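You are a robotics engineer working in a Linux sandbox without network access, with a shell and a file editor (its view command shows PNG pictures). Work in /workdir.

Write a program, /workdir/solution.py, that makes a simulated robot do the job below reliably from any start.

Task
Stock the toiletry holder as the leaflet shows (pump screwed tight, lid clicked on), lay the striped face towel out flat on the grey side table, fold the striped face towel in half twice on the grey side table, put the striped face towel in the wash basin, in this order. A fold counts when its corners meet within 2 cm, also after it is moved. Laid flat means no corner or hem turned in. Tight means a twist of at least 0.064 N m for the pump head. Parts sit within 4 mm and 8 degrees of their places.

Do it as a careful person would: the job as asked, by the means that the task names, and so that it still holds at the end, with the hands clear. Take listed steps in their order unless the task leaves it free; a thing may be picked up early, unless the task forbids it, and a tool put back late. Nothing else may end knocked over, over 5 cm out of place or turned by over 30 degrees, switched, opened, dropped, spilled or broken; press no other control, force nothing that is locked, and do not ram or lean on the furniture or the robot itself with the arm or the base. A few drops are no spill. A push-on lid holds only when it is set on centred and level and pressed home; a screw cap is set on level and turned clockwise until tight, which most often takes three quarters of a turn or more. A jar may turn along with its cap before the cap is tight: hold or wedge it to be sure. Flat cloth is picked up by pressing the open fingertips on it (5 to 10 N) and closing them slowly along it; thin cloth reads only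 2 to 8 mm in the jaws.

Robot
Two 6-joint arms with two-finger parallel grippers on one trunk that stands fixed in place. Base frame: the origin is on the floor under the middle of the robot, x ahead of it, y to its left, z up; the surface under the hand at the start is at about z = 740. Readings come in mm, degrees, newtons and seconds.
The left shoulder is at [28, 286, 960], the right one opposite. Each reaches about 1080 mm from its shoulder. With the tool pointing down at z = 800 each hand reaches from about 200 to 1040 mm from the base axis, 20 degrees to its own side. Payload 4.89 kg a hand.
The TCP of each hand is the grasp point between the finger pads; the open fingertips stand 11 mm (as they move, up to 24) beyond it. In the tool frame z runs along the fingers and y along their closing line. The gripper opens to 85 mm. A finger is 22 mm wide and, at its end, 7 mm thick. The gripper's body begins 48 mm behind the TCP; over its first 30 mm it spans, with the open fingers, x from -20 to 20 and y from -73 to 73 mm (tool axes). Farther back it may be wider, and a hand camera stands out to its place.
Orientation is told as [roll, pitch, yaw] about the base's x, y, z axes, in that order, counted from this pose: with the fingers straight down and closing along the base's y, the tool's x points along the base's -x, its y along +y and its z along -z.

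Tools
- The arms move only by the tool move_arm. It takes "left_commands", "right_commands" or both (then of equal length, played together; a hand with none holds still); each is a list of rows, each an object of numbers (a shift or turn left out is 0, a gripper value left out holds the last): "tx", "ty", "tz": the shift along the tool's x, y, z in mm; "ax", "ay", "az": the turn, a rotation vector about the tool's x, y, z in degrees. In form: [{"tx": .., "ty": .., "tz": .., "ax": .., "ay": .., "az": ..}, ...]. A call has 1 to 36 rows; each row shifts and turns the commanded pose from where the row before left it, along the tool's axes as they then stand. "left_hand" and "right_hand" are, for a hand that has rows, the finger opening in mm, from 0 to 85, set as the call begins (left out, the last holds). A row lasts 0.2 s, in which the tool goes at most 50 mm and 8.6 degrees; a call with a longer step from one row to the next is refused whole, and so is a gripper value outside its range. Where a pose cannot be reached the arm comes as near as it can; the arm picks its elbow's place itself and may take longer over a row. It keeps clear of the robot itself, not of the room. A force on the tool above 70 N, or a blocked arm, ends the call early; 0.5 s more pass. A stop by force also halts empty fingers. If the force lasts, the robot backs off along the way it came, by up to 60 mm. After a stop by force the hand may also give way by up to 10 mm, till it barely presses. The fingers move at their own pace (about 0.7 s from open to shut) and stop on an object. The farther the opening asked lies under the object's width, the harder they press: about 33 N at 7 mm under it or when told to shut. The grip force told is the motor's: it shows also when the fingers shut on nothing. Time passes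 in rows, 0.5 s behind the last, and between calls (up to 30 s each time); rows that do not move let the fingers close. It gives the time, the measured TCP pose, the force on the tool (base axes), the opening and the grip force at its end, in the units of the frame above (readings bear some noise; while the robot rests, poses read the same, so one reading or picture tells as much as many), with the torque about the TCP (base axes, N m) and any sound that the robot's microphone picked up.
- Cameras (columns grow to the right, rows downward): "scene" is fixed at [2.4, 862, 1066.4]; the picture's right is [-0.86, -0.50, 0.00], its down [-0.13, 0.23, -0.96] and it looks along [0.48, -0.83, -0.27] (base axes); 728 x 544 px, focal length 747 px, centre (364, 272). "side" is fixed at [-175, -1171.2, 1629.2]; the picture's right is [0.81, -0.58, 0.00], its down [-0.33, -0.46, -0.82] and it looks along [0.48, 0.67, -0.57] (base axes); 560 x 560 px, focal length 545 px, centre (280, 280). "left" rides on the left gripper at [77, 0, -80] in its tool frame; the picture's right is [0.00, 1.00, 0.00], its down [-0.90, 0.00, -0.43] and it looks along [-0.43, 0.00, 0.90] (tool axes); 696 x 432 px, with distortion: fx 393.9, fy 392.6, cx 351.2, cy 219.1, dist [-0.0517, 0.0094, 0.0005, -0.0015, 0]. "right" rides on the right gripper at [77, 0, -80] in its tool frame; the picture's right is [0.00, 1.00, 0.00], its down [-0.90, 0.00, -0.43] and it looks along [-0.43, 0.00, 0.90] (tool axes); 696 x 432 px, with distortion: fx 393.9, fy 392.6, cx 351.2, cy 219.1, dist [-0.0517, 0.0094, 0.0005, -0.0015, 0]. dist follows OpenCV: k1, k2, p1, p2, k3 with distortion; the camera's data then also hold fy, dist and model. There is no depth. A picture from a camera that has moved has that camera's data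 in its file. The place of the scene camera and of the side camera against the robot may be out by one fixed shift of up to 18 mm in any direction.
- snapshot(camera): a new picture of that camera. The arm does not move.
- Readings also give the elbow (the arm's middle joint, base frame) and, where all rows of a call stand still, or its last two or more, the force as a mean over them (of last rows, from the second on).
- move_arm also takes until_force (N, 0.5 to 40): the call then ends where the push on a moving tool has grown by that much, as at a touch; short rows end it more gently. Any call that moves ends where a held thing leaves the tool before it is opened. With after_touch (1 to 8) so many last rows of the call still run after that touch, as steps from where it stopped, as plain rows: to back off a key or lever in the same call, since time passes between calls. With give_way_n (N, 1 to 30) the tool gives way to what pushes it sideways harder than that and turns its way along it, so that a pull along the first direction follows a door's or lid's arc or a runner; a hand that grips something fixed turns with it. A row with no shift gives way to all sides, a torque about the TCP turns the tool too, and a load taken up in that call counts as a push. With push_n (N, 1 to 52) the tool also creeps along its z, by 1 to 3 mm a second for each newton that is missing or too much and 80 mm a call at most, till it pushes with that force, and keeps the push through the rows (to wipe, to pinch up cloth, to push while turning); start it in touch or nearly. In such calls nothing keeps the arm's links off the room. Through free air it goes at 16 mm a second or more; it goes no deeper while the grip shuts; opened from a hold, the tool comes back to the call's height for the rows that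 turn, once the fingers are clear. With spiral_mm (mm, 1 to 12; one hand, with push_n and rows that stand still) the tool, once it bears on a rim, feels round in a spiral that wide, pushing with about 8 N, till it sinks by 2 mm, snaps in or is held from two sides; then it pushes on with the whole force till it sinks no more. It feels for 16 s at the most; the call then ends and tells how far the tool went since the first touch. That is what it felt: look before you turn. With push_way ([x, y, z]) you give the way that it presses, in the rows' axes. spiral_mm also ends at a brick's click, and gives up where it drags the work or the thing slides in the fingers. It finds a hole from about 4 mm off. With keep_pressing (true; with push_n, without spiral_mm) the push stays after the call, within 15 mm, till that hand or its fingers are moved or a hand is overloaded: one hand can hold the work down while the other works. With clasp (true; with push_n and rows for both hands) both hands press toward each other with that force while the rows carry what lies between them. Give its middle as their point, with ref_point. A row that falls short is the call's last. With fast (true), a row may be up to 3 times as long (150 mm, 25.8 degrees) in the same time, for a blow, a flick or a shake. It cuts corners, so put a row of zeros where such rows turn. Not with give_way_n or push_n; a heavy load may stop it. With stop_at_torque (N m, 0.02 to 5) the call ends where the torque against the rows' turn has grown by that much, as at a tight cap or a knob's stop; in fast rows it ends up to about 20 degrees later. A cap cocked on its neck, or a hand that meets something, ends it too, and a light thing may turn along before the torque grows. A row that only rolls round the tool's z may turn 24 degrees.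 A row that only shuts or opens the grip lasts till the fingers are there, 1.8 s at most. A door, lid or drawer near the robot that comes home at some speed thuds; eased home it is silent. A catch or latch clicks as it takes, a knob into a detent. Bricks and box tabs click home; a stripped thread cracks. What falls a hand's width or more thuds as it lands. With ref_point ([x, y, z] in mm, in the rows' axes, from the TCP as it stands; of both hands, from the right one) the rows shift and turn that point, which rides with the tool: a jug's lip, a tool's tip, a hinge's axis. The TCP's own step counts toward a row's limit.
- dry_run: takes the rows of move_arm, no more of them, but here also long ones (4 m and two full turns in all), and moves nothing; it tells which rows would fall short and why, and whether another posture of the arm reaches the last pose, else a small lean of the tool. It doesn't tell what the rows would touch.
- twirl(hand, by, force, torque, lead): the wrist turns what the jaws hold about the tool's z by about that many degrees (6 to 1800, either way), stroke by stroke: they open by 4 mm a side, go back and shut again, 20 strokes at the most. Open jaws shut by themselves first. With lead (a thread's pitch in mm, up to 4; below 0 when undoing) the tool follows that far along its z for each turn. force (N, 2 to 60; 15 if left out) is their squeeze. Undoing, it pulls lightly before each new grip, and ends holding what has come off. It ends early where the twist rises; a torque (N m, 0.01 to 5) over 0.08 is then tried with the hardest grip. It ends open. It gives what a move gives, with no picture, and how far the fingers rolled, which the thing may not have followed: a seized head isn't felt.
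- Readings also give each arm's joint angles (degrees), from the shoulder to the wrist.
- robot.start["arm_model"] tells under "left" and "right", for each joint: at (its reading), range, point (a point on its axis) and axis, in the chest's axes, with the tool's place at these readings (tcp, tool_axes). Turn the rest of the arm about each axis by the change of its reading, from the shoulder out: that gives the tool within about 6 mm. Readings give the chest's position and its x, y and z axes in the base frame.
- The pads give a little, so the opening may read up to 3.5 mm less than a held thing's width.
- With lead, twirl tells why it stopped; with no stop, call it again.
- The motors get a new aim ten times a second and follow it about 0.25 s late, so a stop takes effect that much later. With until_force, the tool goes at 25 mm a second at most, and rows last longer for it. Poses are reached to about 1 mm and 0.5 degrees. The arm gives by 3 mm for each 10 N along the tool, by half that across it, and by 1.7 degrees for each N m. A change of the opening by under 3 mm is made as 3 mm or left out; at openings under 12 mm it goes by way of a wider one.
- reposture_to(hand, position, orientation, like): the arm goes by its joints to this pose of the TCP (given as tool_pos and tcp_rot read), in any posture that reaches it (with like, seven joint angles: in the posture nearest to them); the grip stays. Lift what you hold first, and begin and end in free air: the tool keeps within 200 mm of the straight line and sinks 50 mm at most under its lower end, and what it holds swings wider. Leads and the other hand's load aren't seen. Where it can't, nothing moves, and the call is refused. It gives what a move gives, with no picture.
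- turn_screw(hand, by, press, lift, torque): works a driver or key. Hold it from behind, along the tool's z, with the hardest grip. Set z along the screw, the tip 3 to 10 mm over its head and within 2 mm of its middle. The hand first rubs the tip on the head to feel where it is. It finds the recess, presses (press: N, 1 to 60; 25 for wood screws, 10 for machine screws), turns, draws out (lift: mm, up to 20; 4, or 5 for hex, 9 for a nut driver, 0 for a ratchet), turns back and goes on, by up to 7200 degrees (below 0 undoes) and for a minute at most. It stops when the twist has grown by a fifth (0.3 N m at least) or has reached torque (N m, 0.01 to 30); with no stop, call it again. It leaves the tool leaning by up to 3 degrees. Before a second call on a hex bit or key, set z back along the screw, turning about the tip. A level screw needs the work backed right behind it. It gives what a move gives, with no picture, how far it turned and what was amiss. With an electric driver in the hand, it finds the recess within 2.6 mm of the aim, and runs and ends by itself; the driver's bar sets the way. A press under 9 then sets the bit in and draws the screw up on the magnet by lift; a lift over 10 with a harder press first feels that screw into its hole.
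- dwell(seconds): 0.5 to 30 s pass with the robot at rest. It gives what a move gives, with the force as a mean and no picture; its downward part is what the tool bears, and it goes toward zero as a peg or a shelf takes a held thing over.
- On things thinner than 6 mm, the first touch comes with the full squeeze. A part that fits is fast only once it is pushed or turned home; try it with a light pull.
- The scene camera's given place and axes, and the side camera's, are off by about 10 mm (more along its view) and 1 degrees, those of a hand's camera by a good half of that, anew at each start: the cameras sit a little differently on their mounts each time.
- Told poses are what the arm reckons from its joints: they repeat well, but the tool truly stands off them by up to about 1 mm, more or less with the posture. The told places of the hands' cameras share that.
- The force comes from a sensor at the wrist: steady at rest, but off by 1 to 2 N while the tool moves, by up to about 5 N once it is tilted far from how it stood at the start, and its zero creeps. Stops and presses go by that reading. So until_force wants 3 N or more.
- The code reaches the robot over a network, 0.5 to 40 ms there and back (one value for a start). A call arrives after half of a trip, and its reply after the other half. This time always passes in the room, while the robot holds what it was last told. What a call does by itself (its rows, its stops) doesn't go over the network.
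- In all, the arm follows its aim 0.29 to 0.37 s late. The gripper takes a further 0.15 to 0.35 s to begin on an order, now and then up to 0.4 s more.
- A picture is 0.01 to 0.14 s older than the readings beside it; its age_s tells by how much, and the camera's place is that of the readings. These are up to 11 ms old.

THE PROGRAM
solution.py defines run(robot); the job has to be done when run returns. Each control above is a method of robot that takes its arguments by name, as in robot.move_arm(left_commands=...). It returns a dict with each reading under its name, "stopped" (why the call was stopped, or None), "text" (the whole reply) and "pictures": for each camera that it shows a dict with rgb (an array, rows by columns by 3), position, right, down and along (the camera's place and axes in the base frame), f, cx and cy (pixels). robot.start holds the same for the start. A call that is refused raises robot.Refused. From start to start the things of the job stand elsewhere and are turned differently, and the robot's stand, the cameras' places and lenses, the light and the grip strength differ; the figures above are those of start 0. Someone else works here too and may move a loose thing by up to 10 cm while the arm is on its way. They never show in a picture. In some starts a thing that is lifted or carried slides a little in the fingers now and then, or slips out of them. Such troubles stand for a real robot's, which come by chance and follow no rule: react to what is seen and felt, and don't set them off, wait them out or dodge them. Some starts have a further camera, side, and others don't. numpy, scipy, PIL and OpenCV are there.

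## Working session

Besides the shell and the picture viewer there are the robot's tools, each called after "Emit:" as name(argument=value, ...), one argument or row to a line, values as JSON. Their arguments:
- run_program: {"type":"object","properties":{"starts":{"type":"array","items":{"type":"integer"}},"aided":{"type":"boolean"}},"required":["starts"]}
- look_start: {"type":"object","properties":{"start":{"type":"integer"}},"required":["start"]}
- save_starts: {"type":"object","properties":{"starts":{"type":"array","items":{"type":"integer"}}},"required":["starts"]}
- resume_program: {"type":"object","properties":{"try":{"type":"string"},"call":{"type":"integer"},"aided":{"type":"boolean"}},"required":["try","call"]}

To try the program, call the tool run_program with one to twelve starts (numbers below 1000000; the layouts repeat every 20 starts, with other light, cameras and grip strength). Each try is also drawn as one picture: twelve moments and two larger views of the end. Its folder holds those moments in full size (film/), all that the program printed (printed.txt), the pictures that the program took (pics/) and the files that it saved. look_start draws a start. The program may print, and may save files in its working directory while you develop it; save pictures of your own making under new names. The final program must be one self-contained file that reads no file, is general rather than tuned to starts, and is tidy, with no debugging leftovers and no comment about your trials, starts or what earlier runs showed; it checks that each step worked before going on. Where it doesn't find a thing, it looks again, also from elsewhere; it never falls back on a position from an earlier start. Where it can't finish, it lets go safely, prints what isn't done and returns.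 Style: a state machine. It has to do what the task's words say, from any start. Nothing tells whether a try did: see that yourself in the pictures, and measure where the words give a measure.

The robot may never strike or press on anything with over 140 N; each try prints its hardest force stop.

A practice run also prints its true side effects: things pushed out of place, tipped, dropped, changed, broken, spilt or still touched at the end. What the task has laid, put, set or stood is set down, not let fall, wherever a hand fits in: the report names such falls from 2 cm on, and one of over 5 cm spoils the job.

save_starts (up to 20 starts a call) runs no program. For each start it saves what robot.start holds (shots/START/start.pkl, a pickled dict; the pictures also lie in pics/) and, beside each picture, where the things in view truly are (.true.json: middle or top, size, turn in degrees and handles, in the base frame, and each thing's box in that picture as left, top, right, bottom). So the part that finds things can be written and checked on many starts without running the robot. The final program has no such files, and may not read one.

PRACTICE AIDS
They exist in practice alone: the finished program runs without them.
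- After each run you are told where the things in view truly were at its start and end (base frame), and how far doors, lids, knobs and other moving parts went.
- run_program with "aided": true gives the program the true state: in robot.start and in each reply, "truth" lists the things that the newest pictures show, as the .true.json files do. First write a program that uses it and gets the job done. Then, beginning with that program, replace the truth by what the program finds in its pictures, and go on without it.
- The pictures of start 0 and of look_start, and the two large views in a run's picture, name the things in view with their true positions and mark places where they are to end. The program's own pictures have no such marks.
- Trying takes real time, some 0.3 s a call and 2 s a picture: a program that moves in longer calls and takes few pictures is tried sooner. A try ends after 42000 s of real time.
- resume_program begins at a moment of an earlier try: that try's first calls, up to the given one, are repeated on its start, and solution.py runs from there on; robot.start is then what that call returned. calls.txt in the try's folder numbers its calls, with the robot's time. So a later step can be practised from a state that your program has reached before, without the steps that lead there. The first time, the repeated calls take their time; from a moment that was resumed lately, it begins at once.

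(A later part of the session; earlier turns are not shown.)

```bash
cd /workdir; cat prog/35_cloth.py prog/40_robot.py prog/80_run.py; cat dev_tail.py x.py xv.py build.sh
```

```text
# ---------------------------------------------------------------------------------------------
# The towel's outline
# ---------------------------------------------------------------------------------------------

TOWEL_LENGTH, TOWEL_WIDTH = 418.0, 278.0
CLOTH_TOP, FOLDED_TOP, PACKET_TOP = TABLE_TOP + 3, TABLE_TOP + 10, TABLE_TOP + 16
FOLDED_SIZE, PACKET_SIZE = (141, 421), (147, 202)  # the yellow outline, folded once and twice
STRIPE_NOTCH = 7.0  # how far the outline dips in at the end of a white stripe

# A point of the outline, the direction into the cloth, and whether it is a corner that lies flat and free.
Tip = collections.namedtuple('Tip', 'place inward plain')


def yellowness(view):
    red, green, blue = np.moveaxis(cv2.GaussianBlur(view.rgb.astype(np.float32), (0, 0), 0.7), 2, 0)
    return np.clip(((green - blue) / (red + 20) - 0.24) * 8 + 0.5, 0, 1) * (red > green)


def disc(diameter):
    return cv2.getStructuringElement(cv2.MORPH_ELLIPSE, (diameter, diameter))


def across(direction):
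    return np.cross(Z, direction)


def bridged(mask, gap):
    """The mask with its gaps closed, the contour of its largest piece, and the area of that piece's hull."""
    mask = cv2.morphologyEx(np.pad(mask, 40), cv2.MORPH_CLOSE, disc(gap))[40:-40, 40:-40]
    contours, _ = cv2.findContours(mask, cv2.RETR_EXTERNAL, cv2.CHAIN_APPROX_NONE)
    contour = max(contours, key=cv2.contourArea, default=np.zeros((1, 1, 2), np.int32))
    return mask, contour, cv2.contourArea(cv2.convexHull(contour))


class Loop:
    """A closed line: points a millimetre apart, anticlockwise."""

    def __init__(self, points):
        closed = np.vstack([points, points[:1]])
        run = np.cumsum(norm(closed - np.vstack([points[:1], points])))
        even = np.column_stack([np.interp(np.arange(0, run[-1] + 0.5), run, axis) for axis in closed.T])
        self.points = gaussian_filter1d(even, 1.5, axis=0, mode='wrap')

    def stretch(self, index, first, last):
        return self.points[np.arange(index + first, index + last) % len(self.points)]

    def nearest(self, point):
        return int(norm((self.points - point)[:, :2]).argmin())

    def wedge(self, index, reach):
        """The direction inward at a point, and the angle that the line makes there."""
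        before, after = (unit(self.stretch(index, *ends).mean(0) - self.points[index])
                         for ends in ((-reach, -8), (8, reach)))
        inward = unit(across(after - before))
        return inward, angle_between(before, inward) + angle_between(after, inward)

    def corner(self, index):
        """Where the straight stretches before and after a point meet."""
        sides = [self.stretch(index, *ends)[:, :2] for ends in ((-40, -7), (7, 40))]
        normals = np.array([np.linalg.svd(side - side.mean(0))[2][1] for side in sides])
        levels = [normal @ side.mean(0) for normal, side in zip(normals, sides)]
        pull = 1e-3 * np.eye(2)
        place = np.linalg.solve(normals.T @ normals + pull, normals.T @ levels + pull @ self.points[index, :2])
        return vec(*place, self.points[index, 2])


class Outline(Loop):
    """The towel's outline on a level plane. It is `whole` if the pictures show all of it."""

    def __init__(self, views, area, height):
        origin, size = vec(*area[0], 0), np.subtract(*area[::-1]).astype(int)
        cells = np.moveaxis(np.indices((*size, 1)), 0, -1)[:, :, 0]
        share = map_of(views, height, yellowness, (origin + cells).astype(np.float32))
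        yellow = cv2.morphologyEx((share > 0.65).astype(np.uint8), cv2.MORPH_OPEN, disc(3))
        mask, contour, extent = bridged(yellow, 61)
        finer = bridged(yellow, 35)
        if height == CLOTH_TOP and finer[2] > extent - 150:
            mask, contour, _ = finer

        def placed(line):
            return origin + np.column_stack([line[:, 0, 1], line[:, 0, 0], np.full(len(line), height)])

        super().__init__(placed(contour))
        self.hull = Loop(placed(contour[np.sort(cv2.convexHull(contour, returnPoints=False)[:, 0])]))
        unseen = cv2.dilate(np.isnan(share).astype(np.uint8), disc(7))
        self.area = cv2.contourArea(contour)
        self.whole = self.area > 8000 and not unseen[contour[:, 0, 1], contour[:, 0, 0]].any()
        self.middle, self.views = (self.points.min(0) + self.points.max(0)) / 2, views
        depth = cv2.distanceTransform(mask, cv2.DIST_L2, 3)
        self.core = origin + (*np.unravel_index(depth.argmax(), depth.shape), height)

    def tip(self, point):
        index = self.nearest(point)
        (inward, angle), corner = self.wedge(index, 30), self.corner(index)
        rays = np.array([turn(way * Z)[:3, :3] @ inward for way in range(-39, 40, 3)])
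        fan = corner + 7 * inward + np.arange(32)[:, None, None] * rays
        yellow, shades = (map_of(self.views, 0, feature, fan) for feature in (yellowness, brightness))
        plain = abs(angle - 98) < 18 and norm(corner - self.points[index]) < 6 and yellow.min() > 0.8 and np.ptp(shades) < 0.7
        return Tip(corner if plain else self.points[index], inward, bool(plain))

    def tips(self):
        """The places where the outline stands out sharply."""
        angles = np.array([self.hull.wedge(index, 22)[1] for index in range(len(self.hull.points))])
        sharpest = (angles == minimum_filter1d(angles, 41, mode='wrap')) & (angles < 145)
        return [self.tip(point) for point in self.hull.points[sharpest]]

    def corners(self):
        """The corners of a four-sided outline: near left, near right, far right, far left."""
        slant = (cv2.minAreaRect(self.points[:, :2].astype(np.float32))[2] + 45) % 90 - 45
        return np.array([self.corner(int((self.points @ turn((slant + way) * Z)[:3, 0]).argmax()))
                         for way in (135, -135, -45, 45)])

    def size(self):
        return sorted(cv2.minAreaRect(self.points[:, :2].astype(np.float32))[1])

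    def measures(self, size, slack):
        """Whether the outline is a rectangle of about that size."""
        fitting = np.all(np.abs(np.subtract(self.size(), size)) < slack)
        return self.whole and fitting and self.area > 0.83 * np.prod(self.size())

    def unevenness(self):
        """How far the outline strays from that of the towel lying flat, at the most."""
        ideal = ring(TOWEL_WIDTH / 2, TOWEL_LENGTH / 2, 0, 1)[0]
        corners = self.corners()
        pose = shift(corners.mean(0)) @ turn(heading(corners[2:].sum(0) - corners[:2].sum(0)) * Z)
        beyond = (np.abs(carry(inverse(pose), self.points)[:, :2]) - (TOWEL_WIDTH / 2, TOWEL_LENGTH / 2)).max(1)
        missed = norm(carry(pose, ideal)[::2, None] - self.hull.points).min(1)
        return max(beyond.max(), -beyond.min() - STRIPE_NOTCH, missed.max())

# ---------------------------------------------------------------------------------------------
# The robot
# ---------------------------------------------------------------------------------------------

HANDS = ('left', 'right')
STILL = {'tx': 0.0}
WRIST_RADIUS = 58.0


class Setback(Exception):
    """A step did not go as planned."""


class Arm:
    """The kinematics of an arm in its usual posture, with the elbow and the wrist up."""

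    def __init__(self, model, chest, tool):
        real = norm(np.array(model['axis'])) > 0.5
        self.rest, self.range = np.array(model['at'])[real], np.array(model['range'])[real]
        self.points = carry(chest, model['point'])[real]
        self.axes = unit(np.array(model['axis'])[real] @ chest[:3, :3].T)
        self.tool = tool

    def forward(self, angles):
        """The tool's pose, and a point on each joint's axis and its direction."""
        pose, points, axes = np.eye(4), [], []
        for point, axis, angle in zip(self.points, self.axes, angles - self.rest):
            points.append(carry(pose, point))
            axes.append(pose[:3, :3] @ axis)
            pose = pose @ turn(axis * angle, point)
        return pose @ self.tool, np.array(points), np.array(axes)

    def solve(self, goal):
        """The joint angles for a pose of the tool, whatever their ranges; None if the arm is too short."""
        angles = self.rest.copy()
        angles[-1] -= heading(self.tool[:3, :3].T @ goal[:3, 0] + self.tool[:3, :3].T @ np.cross(goal[:3, 1], -Z))
        for _ in range(25):
            pose, points, axes = self.forward(angles)
            twist = cv2.Rodrigues(goal[:3, :3] @ pose[:3, :3].T)[0][:, 0]
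            miss = np.concatenate([place_of(goal) - place_of(pose), 200 * twist])
            if norm(miss) < 0.5:
                angles[-1] = wrapped(angles[-1])
                return angles
            effect = np.vstack([np.cross(axes, place_of(pose) - points).T, 200 * axes.T])
            step = np.degrees(np.linalg.solve(effect.T @ effect + 50 * np.eye(6), effect.T @ miss))
            angles += step * min(1, 25 / np.abs(step).max())
        return None

    def strain(self, pose):
        """A cost that grows toward the limits of the arm; infinite beyond them."""
        angles = self.solve(pose)
        if angles is None:
            return math.inf
        room = np.minimum(angles - self.range[:, 0], self.range[:, 1] - angles)
        elbow, wrist, hand = angles[2:5]
        near_trunk = norm(carry(pose, [(0, 0, -242), (85, 0, -90)])[:, :2]).min() < 260
        near_shoulder = elbow > 157.5 or elbow > 128 and wrist < 112 - (157.5 - elbow) * 0.8
        if room.min() < 3 or elbow < 12 or not 18 < hand < 162 or near_trunk or near_shoulder:
            return math.inf
        return np.sum(np.maximum(1 - room / 15, 0)) + max(30 - elbow, 0) / 10 + ((hand - 90) / 60) ** 4

    def wrist_gap(self, bodies, pose):
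        """How near the wrist and the forearm come to the bodies; 25 if they stay farther off."""
        angles = self.solve(pose)
        if angles is None:
            return 25.0
        elbow, *wrist = self.forward(angles)[1][2:]
        line = [wrist[0] + 150 * unit(elbow - wrist[0]), *wrist]
        points = np.vstack([np.linspace(first, last, 6) for first, last in zip(line, line[1:])])
        return bodies.gaps(points, WRIST_RADIUS + 25).min() - WRIST_RADIUS

    def sweep(self, start, goal, count):
        """Poses along the straight line, turned the way that keeps the wrist within its range."""
        first, last = self.solve(start), self.solve(goal)
        poses = []
        for part in np.linspace(0, 1, count + 1)[1:-1]:
            if first is None or last is None:
                axes = (start @ turn(part * turn_between(start, goal)))[:3, :3]
            else:
                axes = self.forward(first + part * (last - first))[0][:3, :3]
            poses.append(frame(axes, place_of(start) + part * (place_of(goal) - place_of(start))))
        return poses + [goal]


class Hands:
    """Moves the hands through poses, and keeps the last readings."""

    def __init__(self, robot):
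        self.robot, self.readings = robot, dict(robot.start)
        chest = frame(np.transpose(robot.start['chest axes']), robot.start['chest position'])
        self.arms = {hand: Arm(robot.start['arm_model'][hand], chest, self.pose(hand)) for hand in HANDS}
        self.mounts = dict.fromkeys(HANDS)
        self.albums = {hand: [] for hand in HANDS}
        self.sounds = ''

    def pose(self, hand='left'):
        axes = Rotation.from_euler('xyz', self.readings[hand + '_tcp_rot'], degrees=True).as_matrix()
        return frame(axes, self.readings[hand + '_tool_pos']) @ turn(180 * Y)

    def width(self, hand='left'):
        return self.readings[hand + '_grip_width']

    def force(self, hand='left'):
        return np.array(self.readings[hand + '_ft_force'], float)

    def moment(self, hand='left'):
        return np.array(self.readings[hand + '_moment'], float)

    def wrist(self, hand='left'):
        return self.readings[hand + '_joint angles'][-1]

    def holders(self):
        """The hands that have something in their jaws."""
        return [hand for hand in HANDS if self.width(hand) > 1 and self.readings[hand + '_grip_force'] > 5]

    def send(self, rows, opening=None, **options):
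        """Plays each hand's rows; returns why they were stopped, or None."""
        if opening is not None:
            options.update({hand + '_hand': float(np.clip(opening, 0, 85)) for hand in rows})
        for first in range(0, len(next(iter(rows.values()))), 36):
            commands = {hand + '_commands': steps[first:first + 36] for hand, steps in rows.items()}
            reply = self.robot.move_arm(**commands, **options)
            self.readings.update(reply)
            self.sounds += str(reply.get('heard', ''))
            if reply['stopped'] or 'out of reach' in reply['text']:
                return reply['stopped'] or 'out of reach'
        return None

    def follow(self, ways, step=45.0, twist=8.0, rest=0, **options):
        """Takes each hand through its poses, in rows of at most `step` mm and `twist` degrees."""
        now, rows = {hand: self.pose(hand) for hand in ways}, {hand: [] for hand in ways}
        for goals in zip(*ways.values()):
            legs = {hand: (place_of(goal) - place_of(now[hand]), turn_between(now[hand], goal))
                    for hand, goal in zip(ways, goals)}
            count = math.ceil(max(max(norm(way) / step, norm(spin) / twist, 1) for way, spin in legs.values()))
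            for hand, (way, spin) in legs.items():
                for _ in range(count):
                    move = now[hand][:3, :3].T @ way / count
                    rows[hand].append(dict(zip(('tx', 'ty', 'tz', 'ax', 'ay', 'az'), map(float, (*move, *spin / count)))))
                    now[hand] = now[hand] @ shift(move) @ turn(spin / count)
        return self.send({hand: steps + [STILL] * rest for hand, steps in rows.items()}, **options)

    def go(self, *poses, hand='left', **options):
        return self.follow({hand: poses}, **options)

    def grip(self, opening, hand='left'):
        self.send({hand: [STILL]}, opening)
        return self.width(hand)

    def arrived(self, pose, hand='left'):
        now = self.pose(hand)
        return norm(place_of(now) - place_of(pose)) < 5 and norm(turn_between(now, pose)) < 3

    def snapshot(self, hand='left'):
        picture = self.robot.snapshot(camera=hand)['pictures'][hand]
        return View(picture, self.pose(hand), self.width(hand), self.mounts[hand])

    def calibrate(self, hand, views):
        """Improves the known mount of a hand's camera, until it rests on a dozen pictures."""
        if len(self.albums[hand]) < 12:
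            self.albums[hand] += views
            self.mounts[hand] = calibrate(self.albums[hand])
            for view in views:
                view.mount = self.mounts[hand]


def viewpoint(target, distance, yaw, pitch):
    """The tool's pose from which its camera sees the target a little above the picture's middle."""
    axes = tool_pose((0, 0, 0), yaw, pitch)[:3, :3]
    return frame(axes, target - axes @ (vec(77, 0, -80) + distance * vec(-0.29, 0, 0.957)))



# ---------------------------------------------------------------------------------------------
# Running the states
# ---------------------------------------------------------------------------------------------

MOST_STATES = 300
MOST_SETBACKS = 12  # in one state, with one part


def run(robot):
    job, state, setbacks = Job(robot), 'map_table', collections.Counter()
    for _ in range(MOST_STATES):
        try:
            state = getattr(job, state)()
        except Exception as trouble:  # a setback, a refused call, or a picture that makes no sense
            print(f'{state}: {trouble}')
            if state != 'recover':
                job.failed = state
            state = 'recover'
            setbacks[job.failed, job.part] += 1
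        if state in ('done', 'stuck') or max(setbacks.values(), default=0) > MOST_SETBACKS:
            break
    if state == 'done':
        print('The job is done.')
        return
    for step in (job.put_down, job.restore_basin, job.park):
            step()
    print('Not done: ' + '; '.join(job.undone()) + '.')

import json as _json, time as _time, pickle as _pickle, os as _os, traceback as _tb
np.set_printoptions(suppress=True,precision=2,linewidth=200)
class Rec:
    def __init__(s, robot):
        s._r = robot; s.start = robot.start; s.Refused = robot.Refused; s.n = 0
        s.f = open('log.jsonl', 'w'); s._w('start', {}, robot.start, 0)
    def _w(s, name, k, r, dt):
        d = {a: b for a, b in r.items() if a not in ('pictures',)}
        d['cams'] = {c: {a: np.asarray(b).tolist() for a, b in p.items() if a != 'rgb'} for c, p in r.get('pictures', {}).items()}
        s.f.write(_json.dumps(dict(n=s.n, name=name, args=k, dt=dt, reply=d), default=lambda o: np.asarray(o).tolist()) + '\n'); s.f.flush()
    def __getattr__(s, name):
        def f(**k):
            t = _time.time(); s.n += 1
            r = getattr(s._r, name)(**k); s._w(name, k, r, _time.time() - t); return r
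        return f
_log=open('notes.txt','w')
def note(*w):
    print(*w,file=_log,flush=True)
def _plain(o):
    if isinstance(o,Grasp): return ('Grasp',tuple(o))
    return o
def save_state(job,state,robot):
    d={k:_plain(v) for k,v in vars(job).items() if k not in('hands','scene','arm','towel')}
    _pickle.dump(dict(state=state,job=d,scene=vars(job.scene),readings={k:v for k,v in job.hands.readings.items() if k!='pictures'},mounts=job.hands.mounts,start={k:v for k,v in job._start.items() if k!='pictures'}),open(f'state_{robot.n:03d}_{state}.pkl','wb'))
def load_state(cls,robot,path):
    d=_pickle.load(open(path,'rb'));now=robot.start;robot.start=d['start'];job=cls(robot)
    for k,v in d['job'].items(): setattr(job,k,Grasp(*v[1]) if isinstance(v,tuple) and v and isinstance(v[0],str) and v[0]=='Grasp' else v)
    vars(job.scene).update(d['scene']);job.hands.readings.update(d['readings']);job.hands.mounts=d['mounts'];job._start=d['start']
    return job,d['state']

_KEYS={(535, 169): 0, (660, 285): 1, (493, 363): 2, (611, 295): 3, (718, 284): 4, (497, 396): 5, (516, 468): 6, (681, 388): 7, (501, 251): 8, (586, 368): 9, (588, 474): 10, (525, 387): 11, (627, 376): 12, (495, 263): 13, (481, 350): 14, (569, 350): 15, (592, 470): 16, (578, 392): 17, (674, 280): 18, (646, 462): 19}
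def layout(robot):
    p=robot.start['left_tool_pos'];return min(_KEYS.items(),key=lambda k:abs(k[0][0]-p[0])+abs(k[0][1]-p[1]))[1]
def corners_now(job):
    t=[t for t in job.hands.readings.get('truth') or [] if t['name']=='striped face towel']
    return (np.array(t[0]['own_corners']),t[0].get('lies_open')) if t else (None,None)
def report(job,label):
    c,o=corners_now(job)
    if c is None: return 0
    s=max(norm(a[:2]-b[:2]) for a in c for b in c);s3=max(norm(a-b) for a in c for b in c)
    if s<70:
        m=c.mean(0);tip=carry(job.hands.pose('right'),(0,0,24.5))
        note('  >>',f'{label:10s}','w',job.hands.width('right'),'mid',m.round().astype(int),'-tip',(m-tip).round().astype(int),'|',' '.join(str((p-m).round().astype(int)) for p in c),'spread',round(s),round(s3))
    else: note('  >>',label,' '.join(f'({p[0]:.0f},{p[1]:.0f},{p[2]-740:.0f})' for p in c),'spread',round(s),o)
    return s
STATES='map_table survey take bring seat put_aside screw press map_towel make_room spread lay trail fetch fold_long fold_short return_basin stow finish recover'.split()
def _wrap(name):
    f=getattr(Job,name)
    def g(job):
        robot=job.hands.robot
        if not hasattr(job,'_start'): job._start={k:v for k,v in robot.start.items() if k!='pictures'}
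        save_state(job,name,robot);note('==',name,job.part,robot.n,job.hands.readings['time'])
        try: nxt=f(job)
        except Setback as e: note('!!',e);raise
        except Exception: note('!!',_tb.format_exc());raise
        if name in('lay','trail','fetch','fold_long','fold_short','stow','finish'): report(job,name)
        if SKIP and nxt in('take','screw','press'): nxt='map_towel'
        return nxt
    setattr(Job,name,g)
for _n in STATES: _wrap(_n)
_run=run
SKIP=False
def run(robot):
    _run(Rec(robot))
#!/bin/bash
# build.sh [extra files] -> solution.py ; lib.py is always the plain concatenation of prog/
cd /workdir; cat prog/*.py > lib.py; cat prog/*.py "$@" > solution.py
```

```bash
cd /workdir; grep -n "" runs/030_start74/notes.txt | sed -n '/map_towel/,$p' | cut -c1-220 | head -120
```

```text
157:== map_towel lid 230 371.4
158:  basin (array([ 572.02, -323.86,  739.7 ]), -2.970158684871989) 0.3713650726852227
159:  room [604.   -37.36 740.  ] -119.49514847327453 -16.13932695477098
160:== make_room lid 241 383.2
161:  basin (array([ 571.89, -324.1 ,  739.61]), -2.972310074391399) 0.36556006705433725
162:  pushed None [0.2 0.6 0.1]
163:== make_room lid 251 399.1
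164:  basin (array([ 570.36, -340.31,  739.67]), -1.590744084729251) 0.3819582563318888
165:== spread lid 257 405.6
166:  towel True 30879.5 [[499.8, 138.1], [518.1, -64.0], [629.3, -103.0], [657.6, 121.5]] 158.2 [196. 223.]
167:  tips [(630.0, -102.0, 118, False), (658.0, 122.0, -122, True), (501.0, 136.0, -56, False)]
168:  chosen {'left': (501.0, 136.0, 34), 'right': (630.0, -102.0, -152)} []
169:  hover left [1.7 0.2] 1.0
170:  hover right [ 0.7 -1. ] 1.0
171:  pressed [(np.float64(6.9), [0.8, -1.4, -1.2]), (np.float64(2.8), [-0.2, -0.3, 1.8])]
172:  pinched [(4.4, [1.4, -2.2, -0.5]), (5.3, [-0.3, 1.2, -0.1])]
173:== lay lid 267 421.8
174:  taut 233 [-0.1  0.4  0. ] [-0.1  0.  -0.8] 2.7 4.1
175:  >> lay (822,168,36) (793,-229,34) (789,-155,280) (788,78,291) spread 398 0.24
176:== trail lid 268 425.4
177:  trail [np.float64(0.0), np.float64(0.0)]
178:  let go [(2.7, [504.2, 157.3, 772.1], [0.4, 0.1, 1.0])]
179:  >> trail (764,198,3) (774,-194,3) (581,-71,9) (494,153,6) spread 446 0.57
180:== spread lid 273 436.0
181:  towel True 64153.0 [[490.6, 154.9], [578.7, -71.3], [800.1, -196.1], [764.4, 198.9]] 129.7 [277. 390.]
182:  tips [(798.0, -186.0, 144, False), (764.0, 199.0, -126, True), (493.0, 153.0, -20, False)]
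183:  chosen {'left': (764.0, 199.0, -36), 'right': (798.0, -186.0, 39)} []
184:  hover left [-0.8 -1.3] 3.0
185:  hover right [-3.4  0.3] 3.0
186:  pressed [(np.float64(3.9), [-0.6, -0.6, -1.1]), (np.float64(8.9), [-0.7, -0.0, -0.7])]
187:  pinched [(2.4, [-1.0, -1.1, -1.0]), (4.4, [-0.6, 1.7, 2.2])]
188:== lay lid 284 447.9
189:  stretched 402 [ 0.1 -1.5  0.5] [ 0.   3.2 -0.3]
190:  taut 402 [ 0.1 -1.5  0.5] [ 0.   3.2 -0.3] 2.4 4.4
191:  let go [(24.5, [449.7, 171.5, 769.1], [0.0, 0.8, 1.9]), (24.0, [449.2, -246.9, 775.3], [0.9, 2.3, 5.6])]
192:  >> lay (472,161,27) (500,-252,8) (614,-227,4) (708,141,3) spread 445 0.81
193:== spread lid 293 472.2
194:  towel True 91450.5 [[452.4, 164.6], [448.7, -249.1], [633.9, -251.6], [709.6, 142.2]] 51.5 [256. 417.]
195:  tips [(452.0, -246.0, 34, False), (627.0, -255.0, 110, False), (710.0, 142.0, -138, True), (456.0, 162.0, -54, False)]
196:  chosen {'left': (456.0, 162.0, 36), 'right': (710.0, 142.0, -18)} []
197:  hover left [ 6.4 -3.9] 7.0
198:  hover right [-1.9 -1.5] 2.0
199:  pressed [(np.float64(1.6), [-0.1, -0.0, 0.9]), (np.float64(7.8), [0.0, -0.3, -1.0])]
200:  pinched [(7.7, [0.8, -1.2, 2.1]), (3.2, [-0.6, -0.8, 0.7])]
201:== lay lid 305 485.1
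202:  stretched 234 [ 0.2 -1.4  0.9] [-0.2  2.2 -1.1]
203:  taut 234 [ 0.2 -1.4  0.9] [-0.2  2.2 -1.1] 4.4 3.2
204:  let go [(24.5, [450.0, 89.6, 770.0], [1.1, -0.4, 4.3]), (24.0, [449.4, -163.4, 765.2], [-0.1, 0.4, -0.2])]
205:  >> lay (432,84,13) (604,-42,3) (703,-151,10) (446,-137,16) spread 359 0.43
206:== spread lid 314 510.4
207:  towel True 48431.0 [[429.3, 96.5], [439.4, -139.9], [703.3, -152.7], [659.1, 27.0]] 136.7 [224. 327.]
208:  tips [(439.0, -140.0, 36, True), (703.0, -151.0, 150, False), (655.0, 26.0, -125, False), (432.0, 85.0, -19, False)]
209:  chosen {'right': (439.0, -140.0, -54)} []
210:  hover right [6.6 1.8] 7.0
211:  pressed [(np.float64(7.6), [0.6, 0.8, -0.8])]
212:  pinched [(2.7, [1.5, 1.4, 0.0])]
213:== trail lid 325 523.0
214:  trail [np.float64(0.0), np.float64(0.0), np.float64(0.0), np.float64(0.0)]
215:  let go [(2.4, [503.9, -232.7, 770.7], [-0.1, 0.8, -0.2])]
216:  >> trail (480,-97,3) (696,125,7) (606,-111,3) (501,-242,12) spread 416 0.46
217:== spread lid 331 537.1
218:  towel True 51514.5 [[694.7, 126.4], [460.5, -86.4], [527.9, -247.9], [754.4, 96.1]] 118.5 [172. 423.]
219:  tips [(499.0, -243.0, 46, False), (753.0, 97.0, -151, False), (697.0, 125.0, -72, False), (462.0, -86.0, -4, False)]
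220:  chosen {'left': (753.0, 97.0, -241), 'right': (462.0, -86.0, -94)} []
221:  hover left [-9.6  0.5] 9.0
222:  hover right [ 2.9 -1.4] 3.0
223:  pressed [(np.float64(1.8), [-1.1, -0.9, -0.3]), (np.float64(7.5), [1.6, -0.2, -0.8])]
224:  pinched [(5.3, [-1.9, -1.7, 2.0]), (5.3, [3.0, 0.6, 0.1])]
225:== lay lid 342 550.3
226:  taut 293 [ 0.  -1.2  0.4] [-0.2  2.6 -0.6] 4.8 4.4
227:  let go [(24.5, [450.6, 118.6, 770.8], [1.7, -0.5, 5.4]), (24.0, [449.5, -192.6, 767.2], [-0.8, 0.2, 5.1])]
228:  >> lay (412,-183,3) (480,153,3) (667,192,5) (683,-219,7) spread 453 0.86
229:== spread lid 350 573.3
230:  towel True 98269.0 [[451.2, 131.9], [410.1, -182.0], [683.2, -220.5], [669.1, 193.8]] 67.1 [278. 411.]
231:  tips [(410.0, -182.0, 38, True), (683.0, -221.0, 129, True), (667.0, 193.0, -125, False)]
232:  chosen {'left': (410.0, -182.0, -247), 'right': (683.0, -221.0, -96)} []
233:  hover left [1.1 0.6] 2.0
234:  hover right [-0.9  0.4] 1.0
235:  pressed [(np.float64(9.4), [0.9, 0.4, -1.6]), (np.float64(8.6), [0.4, 0.8, -1.6])]
236:  pinched [(2.7, [2.6, 0.2, -0.9]), (4.4, [0.5, 1.5, 1.4])]
237:== lay lid 365 589.4
238:  stretched 250 [ 0.  -1.4  0. ] [-0.4  2.1 -0.6]
239:  taut 250 [ 0.  -1.4  0. ] [-0.4  2.1 -0.6] 2.7 2.7
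240:  let go [(23.6, [448.8, 96.9, 768.2], [0.1, 0.6, 1.4]), (24.5, [449.3, -172.3, 768.9], [0.2, 1.2, 4.4])]
241:  >> lay (426,84,6) (756,134,3) (787,-142,5) (448,-183,4) spread 442 0.81
242:== spread lid 374 615.1
243:  towel True 92895.5 [[424.0, 83.7], [446.0, -184.5], [788.8, -142.5], [756.6, 135.5]] 73.4 [283. 348.]
244:  tips [(446.0, -185.0, 52, True), (789.0, -143.0, 142, True), (755.0, 133.0, -131, False), (424.0, 84.0, -35, True)]
245:  chosen {'left': (424.0, 84.0, 55), 'right': (446.0, -185.0, -53)} []
246:  hover left [1.2 0. ] 3.0
247:  hover right [2.8 0.4] 4.0
248:  pressed [(np.float64(8.2), [0.8, -0.6, -1.5]), (np.float64(7.6), [2.0, -0.3, -0.7])]
249:  pinched [(2.4, [1.7, -1.1, -0.9]), (3.2, [2.5, 0.6, -0.9])]
250:== lay lid 389 631.2
251:  stretched 258 [ 0.3 -1.5  0.6] [-0.2  2.1 -0.9]
252:  taut 258 [ 0.3 -1.5  0.6] [-0.2  2.1 -0.9] 2.4 3.2
253:  let go [(24.5, [449.3, 100.8, 767.1], [0.5, 0.6, 2.5]), (24.5, [449.5, -175.6, 767.0], [-1.2, 0.7, 3.1])]
254:  >> lay (460,99,8) (772,79,3) (741,-196,5) (447,-171,4) spread 410 0.74
255:== spread lid 398 655.2
256:  towel True 84325.0 [[456.6, 101.4], [444.6, -173.3], [741.9, -197.1], [772.3, 80.2]] 71.4 [286. 315.]
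257:  tips [(445.0, -173.0, 38, True), (742.0, -197.0, 128, True), (770.0, 79.0, -139, False), (457.0, 101.0, -43, True)]
258:  chosen {'left': (445.0, -173.0, -247), 'right': (742.0, -197.0, -142)} []
259:  hover left [2.3 3.5] 4.0
260:  hover right [-1.5  1.1] 2.0
261:  pressed [(np.float64(7.2), [1.1, -0.4, -1.1]), (np.float64(9.4), [0.4, -0.8, -0.9])]
262:  pinched [(3.6, [2.4, -0.1, -1.3]), (2.7, [0.4, 0.4, -0.7])]
263:== lay lid 410 669.1
264:  stretched 385 [ 0.2 -1.7  0.3] [-0.4  2.4 -1. ]
265:  taut 385 [ 0.2 -1.7  0.3] [-0.4  2.4 -1. ] 3.2 2.4
266:  let go [(24.5, [448.8, 163.9, 768.2], [0.2, 0.2, 1.5]), (24.8, [449.4, -238.9, 770.2], [0.4, 1.1, 4.5])]
267:  >> lay (722,170,3) (709,-247,4) (448,-245,11) (446,158,4) spread 497 0.97
268:== spread lid 419 694.4
269:  towel True 111297.0 [[442.6, 160.5], [443.4, -247.0], [709.0, -248.5], [723.5, 171.0]] 13.4 [284. 419.]
270:  tips [(444.0, -245.0, 41, False), (708.0, -246.0, 133, False), (724.0, 171.0, -132, True), (443.0, 160.0, -38, True)]
271:  chosen {'left': (724.0, 171.0, -222), 'right': (443.0, 160.0, -113)} []
272:  hover left [-3.3 -1.8] 4.0
273:  hover right [ 2.4 -3.1] 6.0
274:  pressed [(np.float64(1.0), [-0.7, -1.3, -1.3]), (np.float64(10.8), [0.7, -0.6, -0.8])]
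275:  pinched [(2.4, [-1.2, -1.4, -1.0]), (2.7, [2.8, -0.4, -0.1])]
276:== lay lid 431 708.4
```

```bash
cd /workdir; grep -n "" runs/030_start74/notes.txt | sed -n '277,$p' | grep -v "hover\|pressed" | cut -c1-200 | sed 's/np.float64//g' | head -150
```

```text
277:  stretched 278 [ 0.3 -2.   0.4] [-0.3  2.5 -1.4]
278:  taut 278 [ 0.3 -2.   0.4] [-0.3  2.5 -1.4] 2.4 2.4
279:  let go [(24.0, [449.4, 109.6, 767.0], [0.3, 0.4, 1.4]), (24.0, [449.9, -185.3, 766.4], [-1.0, 0.4, 3.6])]
280:  >> lay (464,100,4) (784,76,5) (773,-201,3) (457,-174,6) spread 431 0.78
281:== spread lid 440 733.5
282:  towel True 88912.5 [[460.0, 102.2], [454.9, -176.9], [773.4, -201.2], [784.3, 77.3]] 69.8 [284. 335.]
283:  tips [(455.0, -177.0, 37, True), (773.0, -201.0, 130, True), (782.0, 73.0, -141, False), (463.0, 99.0, -51, False)]
284:  chosen {'left': (455.0, -177.0, -248), 'right': (773.0, -201.0, -5)} []
288:  pinched [(3.2, [1.4, -0.2, -1.2]), (4.1, [2.3, 1.4, 0.7])]
289:== lay lid 452 747.6
290:  stretched 384 [-0.1 -1.5  0.7] [-0.1  2.6 -1.3]
291:  taut 384 [-0.1 -1.5  0.7] [-0.1  2.6 -1.3] 2.7 3.6
292:  let go [(23.6, [448.5, 163.6, 767.0], [0.3, 0.6, 2.9]), (23.6, [449.3, -238.8, 769.7], [-0.8, 0.4, 4.8])]
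293:  >> lay (734,154,4) (692,-248,18) (425,-239,3) (457,163,9) spread 500 0.98
294:== spread lid 461 772.4
295:  towel True 112697.5 [[454.1, 166.2], [419.4, -241.9], [694.5, -251.8], [734.4, 156.2]] 14.4 [284. 422.]
296:  tips [(423.0, -238.0, 45, False), (694.0, -250.0, 135, False), (734.0, 156.0, -140, True), (454.0, 166.0, -43, True)]
297:  chosen {'left': (454.0, 166.0, 47), 'right': (734.0, 156.0, -5)} []
301:  pinched [(2.7, [1.6, -1.0, -1.1]), (4.4, [0.5, 0.5, 1.6])]
302:== lay lid 476 788.0
303:  taut 237 [-1.  -2.6  0.1] [-0.4  3.3 -0.9] 2.4 2.7
304:  let go [(24.5, [449.4, 89.9, 769.5], [0.7, 0.1, 2.7]), (24.0, [449.1, -165.1, 767.5], [-0.3, 2.0, 4.4])]
305:  >> lay (439,-159,10) (774,-164,3) (710,86,4) (441,78,4) spread 412 0.71
306:== spread lid 484 811.9
307:  towel True 81613.5 [[435.5, 90.9], [435.3, -161.2], [775.0, -165.8], [769.1, 27.0]] 108.4 [275. 346.]
308:  tips [(437.0, -159.0, 38, False), (775.0, -166.0, 130, True), (439.0, 87.0, -42, False)]
309:  chosen {'left': (439.0, 87.0, 48), 'right': (775.0, -166.0, -5)} []
313:  pinched [(4.8, [1.9, -1.1, 0.5]), (4.1, [1.2, 0.6, 2.0])]
314:== lay lid 496 824.9
315:  stretched 423 [ 0.4 -0.1 -0.2] [-0.7  1.3 -0.8]
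316:  taut 423 [ 0.4 -0.1 -0.2] [-0.7  1.3 -0.8] 4.4 2.4
317:  let go [(23.6, [449.9, 182.9, 769.2], [0.6, 0.0, 3.4]), (24.0, [449.3, -257.6, 769.0], [-1.5, 1.5, 5.2])]
318:  >> lay (430,96,8) (468,-252,4) (698,-112,6) (438,187,3) spread 440 0.52
319:== spread lid 505 847.1
320:  towel True 57073.5 [[427.0, 194.7], [460.5, -258.3], [700.8, -111.4], [463.0, 203.2]] 140.8 [273. 406.]
321:  tips [(467.0, -252.0, 57, False), (701.0, -111.0, 170, True), (437.0, 191.0, -40, False)]
322:  chosen {'left': (437.0, 191.0, 50), 'right': (701.0, -111.0, -100)} []
326:  pinched [(4.4, [2.5, -1.4, 1.6]), (2.7, [-0.4, 1.0, -0.7])]
327:== lay lid 520 863.4
328:  taut 359 [ 0.  -1.5 -0.2] [-0.8  2.5 -1.1] 4.4 2.4
329:  let go [(24.5, [449.4, 151.7, 769.9], [0.6, 0.4, 2.9]), (24.5, [450.0, -226.2, 766.6], [-1.6, 0.3, 3.3])]
330:  >> lay (574,76,3) (728,-214,3) (453,-215,5) (462,175,3) spread 471 0.78
331:== spread lid 528 883.0
332:  towel True 87825.0 [[445.9, 193.8], [451.0, -216.6], [728.9, -214.5], [678.8, 91.9]] 90.1 [279. 398.]
333:  tips [(452.0, -215.0, 40, False), (727.0, -213.0, 135, False), (459.0, 175.0, -79, False)]
334:  chosen {'left': (459.0, 175.0, 11), 'right': (452.0, -215.0, -80)} []
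338:  pinched [(5.6, [1.8, -1.4, 2.5]), (3.6, [2.4, 2.5, 1.1])]
339:== lay lid 540 896.0
340:  stretched 362 [ 0.  -1.7  0. ] [-0.3  2.9 -1.7]
341:  taut 362 [ 0.  -1.7  0. ] [-0.3  2.9 -1.7] 4.8 2.7
342:  let go [(24.5, [449.5, 153.3, 770.6], [1.9, 0.0, 5.1]), (23.6, [449.5, -227.5, 767.1], [-1.6, 0.8, 3.8])]
343:  >> lay (687,189,3) (716,-220,3) (440,-213,6) (445,160,3) spread 472 0.91
344:== spread lid 549 918.1
345:  towel True 103687.5 [[432.1, 167.4], [437.6, -212.7], [716.7, -221.0], [689.7, 192.3]] 33.5 [281. 413.]
346:  tips [(439.0, -214.0, 45, False), (714.0, -220.0, 132, False), (689.0, 193.0, -120, True), (444.0, 159.0, -36, False)]
347:  chosen {'left': (444.0, 159.0, 54), 'right': (439.0, -214.0, -75)} []
351:  pinched [(6.5, [1.1, -0.0, 2.7]), (2.4, [2.2, -0.4, -0.3])]
352:== lay lid 561 931.2
353:  stretched 367 [ 0.1 -2.   0.3] [-0.5  3.6 -1.2]
354:  taut 367 [ 0.1 -2.   0.3] [-0.5  3.6 -1.2] 5.6 2.4
355:  let go [(24.0, [450.0, 155.3, 770.9], [1.5, -0.3, 4.3]), (23.6, [449.3, -230.2, 767.1], [-1.4, 0.4, 4.0])]
356:  >> lay (690,188,3) (719,-223,3) (443,-216,5) (445,157,3) spread 474 0.92
357:== spread lid 570 953.2
358:  towel True 106427.5 [[437.0, 160.8], [440.6, -218.9], [719.2, -223.3], [675.1, 218.4]] 39.8 [281. 455.]
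359:  tips [(441.0, -217.0, 39, False), (717.0, -222.0, 134, False), (676.0, 229.0, -92, False), (441.0, 154.0, -35, False)]
360:  chosen {'left': (441.0, 154.0, 55), 'right': (441.0, -217.0, -81)} []
364:  pinched [(10.0, [2.7, -0.9, 2.4]), (2.7, [2.2, -0.1, -0.7])]
365:== lay lid 582 966.4
366:  stretched 362 [-0.1 -1.1  0.3] [-0.4  2.6 -0.9]
367:  taut 362 [-0.1 -1.1  0.3] [-0.4  2.6 -0.9] 8.3 2.7
368:  let go [(24.0, [450.3, 153.4, 770.4], [1.6, -0.7, 5.7]), (24.0, [449.3, -227.2, 767.1], [-1.6, 0.4, 4.2])]
369:  >> lay (686,198,19) (721,-211,3) (446,-219,6) (447,177,19) spread 481 0.97
370:== spread lid 591 989.7
371:  towel True 111480.5 [[431.1, 173.9], [443.3, -220.3], [721.2, -211.6], [667.5, 232.5]] 32.8 [282. 454.]
372:  tips [(444.0, -219.0, 44, False), (719.0, -209.0, 138, False), (678.0, 228.0, -145, False), (430.0, 167.0, -25, False)]
373:  chosen {'left': (430.0, 167.0, 65), 'right': (444.0, -219.0, -91)} []
377:  pinched [(4.4, [2.5, -0.5, 0.2]), (3.2, [1.9, 0.4, -0.2])]
378:== lay lid 603 1002.9
379:  stretched 383 [ 0.4 -1.7  0.2] [-0.9  2.9 -1.2]
380:  taut 383 [ 0.4 -1.7  0.2] [-0.9  2.9 -1.2] 4.1 2.7
381:  let go [(24.0, [449.4, 163.6, 766.7], [-0.4, 0.9, 4.1]), (23.6, [449.8, -237.4, 767.4], [-1.5, 0.4, 4.1])]
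382:  >> lay (707,179,3) (703,-237,3) (430,-235,6) (437,169,6) spread 498 0.98
383:== spread lid 612 1025.2
384:  towel True 113872.5 [[433.9, 169.2], [427.2, -239.6], [703.3, -239.3], [707.3, 181.0]] 11.4 [282. 423.]
385:== fold_long lid 617 1029.1
386:  clear [12, -1]
390:  pinched [(4.4, [-0.0, 0.0, 4.1]), (4.4, [0.4, -0.2, 5.0])]
391:  mate left [433.94 169.22] 67 [16.25 -0.24]
392:  mate right [ 427.24 -239.59] 45 [17.45 -0.25]
393:  let go [(4.4, [486.4, 167.8, 780.8], [0.4, 0.2, 0.8]), (4.4, [481.2, -220.0, 780.4], [0.2, 0.6, -0.8])]
394:  >> fold_long (452,182,16) (447,-231,19) (444,-237,6) (450,174,3) spread 419 0.52
395:== fold_short lid 630 1046.7
396:  towel True 56212.0 [[448.7, 184.4], [444.9, -237.6], [582.9, -239.6], [582.7, 180.6]] 74.8 [139. 422.]
397:  clear [-1]
400:  pinched [(4.1, [0.8, 0.9, 8.2])]
401:  let go [(4.1, [511.2, -222.7, 772.7], [-0.3, 0.5, 6.9])]
402:!! the fingers did not catch the cloth
403:== recover lid 643 1063.9
404:== fold_short lid 643 1063.9
405:  towel True 55519.5 [[448.7, 173.1], [449.8, -246.9], [581.5, -245.7], [583.3, 167.7]] 75.1 [140. 420.]
406:  clear [-1]
409:  pinched [(4.4, [0.7, 0.5, 5.1])]
410:  let go [(4.4, [512.4, -231.2, 769.6], [-1.5, -0.1, 7.9])]
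411:!! the fingers did not catch the cloth
412:== recover lid 655 1080.5
413:== fold_short lid 655 1080.5
414:  towel True 55532.5 [[449.9, 161.5], [442.1, -254.9], [578.2, -256.0], [585.1, 156.8]] 72.5 [141. 416.]
415:  clear [-1]
418:  pinched [(4.1, [0.6, 0.6, 7.1])]
419:  let go [(4.1, [507.0, -240.5, 771.6], [-1.7, 0.3, 6.5])]
420:!! the fingers did not catch the cloth
421:== recover lid 667 1096.1
422:== fold_short lid 667 1096.1
423:  towel True 55459.0 [[448.3, 152.7], [442.9, -263.7], [576.0, -267.3], [584.5, 147.5]] 74.6 [140. 417.]
424:  clear [-1]
427:  pinched [(4.1, [-0.1, 0.9, 7.8])]
428:  let go [(4.1, [504.2, -249.6, 772.3], [-1.1, 0.1, 6.9])]
429:!! the fingers did not catch the cloth
430:== recover lid 679 1112.2
431:== fold_short lid 679 1112.2
432:  towel True 55612.5 [[448.0, 144.0], [441.5, -272.4], [572.9, -276.9], [583.4, 142.0]] 73.0 [139. 417.]
433:  clear [-1]
436:  pinched [(4.1, [0.9, -0.1, 8.6])]
437:  let go [(4.1, [504.4, -259.1, 773.1], [-1.6, 1.1, 5.2])]
438:!! the fingers did not catch the cloth
439:== recover lid 691 1127.9
440:== fold_short lid 691 1127.9
441:  towel True 55831.5 [[447.1, 135.3], [441.7, -283.6], [572.0, -284.7], [582.8, 133.2]] 75.4 [139. 420.]
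442:  clear [-1]
445:  pinched [(4.1, [0.1, 0.9, 6.6])]
446:  let go [(4.1, [504.3, -264.2, 771.1], [-2.0, -0.5, 7.0])]
447:!! the fingers did not catch the cloth
448:== recover lid 703 1143.9
449:== fold_short lid 703 1143.9
450:  towel True 55695.0 [[447.0, 130.0], [437.9, -286.7], [571.6, -288.7], [582.5, 128.9]] 75.4 [139. 419.]
451:  clear [-1]
454:  pinched [(4.8, [0.0, 0.6, 5.5])]
455:  let go [(4.8, [502.7, -268.1, 770.0], [-1.6, 0.0, 7.4])]
456:!! the fingers did not catch the cloth
457:== recover lid 715 1159.8
458:== fold_short lid 715 1159.8
459:  towel True 55633.5 [[445.9, 126.0], [437.8, -288.2], [570.9, -293.8], [582.0, 125.0]] 72.2 [139. 417.]
460:  clear [0]
463:  pinched [(4.8, [-0.4, 0.8, 4.7])]
464:  let go [(4.8, [500.6, -272.2, 769.2], [-1.9, 1.0, 5.7])]
465:!! the fingers did not catch the cloth
466:== recover lid 727 1176.0
467:== fold_short lid 727 1176.0
468:  towel True 55855.5 [[446.1, 119.6], [436.0, -296.5], [571.1, -301.0], [582.0, 119.0]] 72.9 [139. 419.]
469:  clear [2]
```

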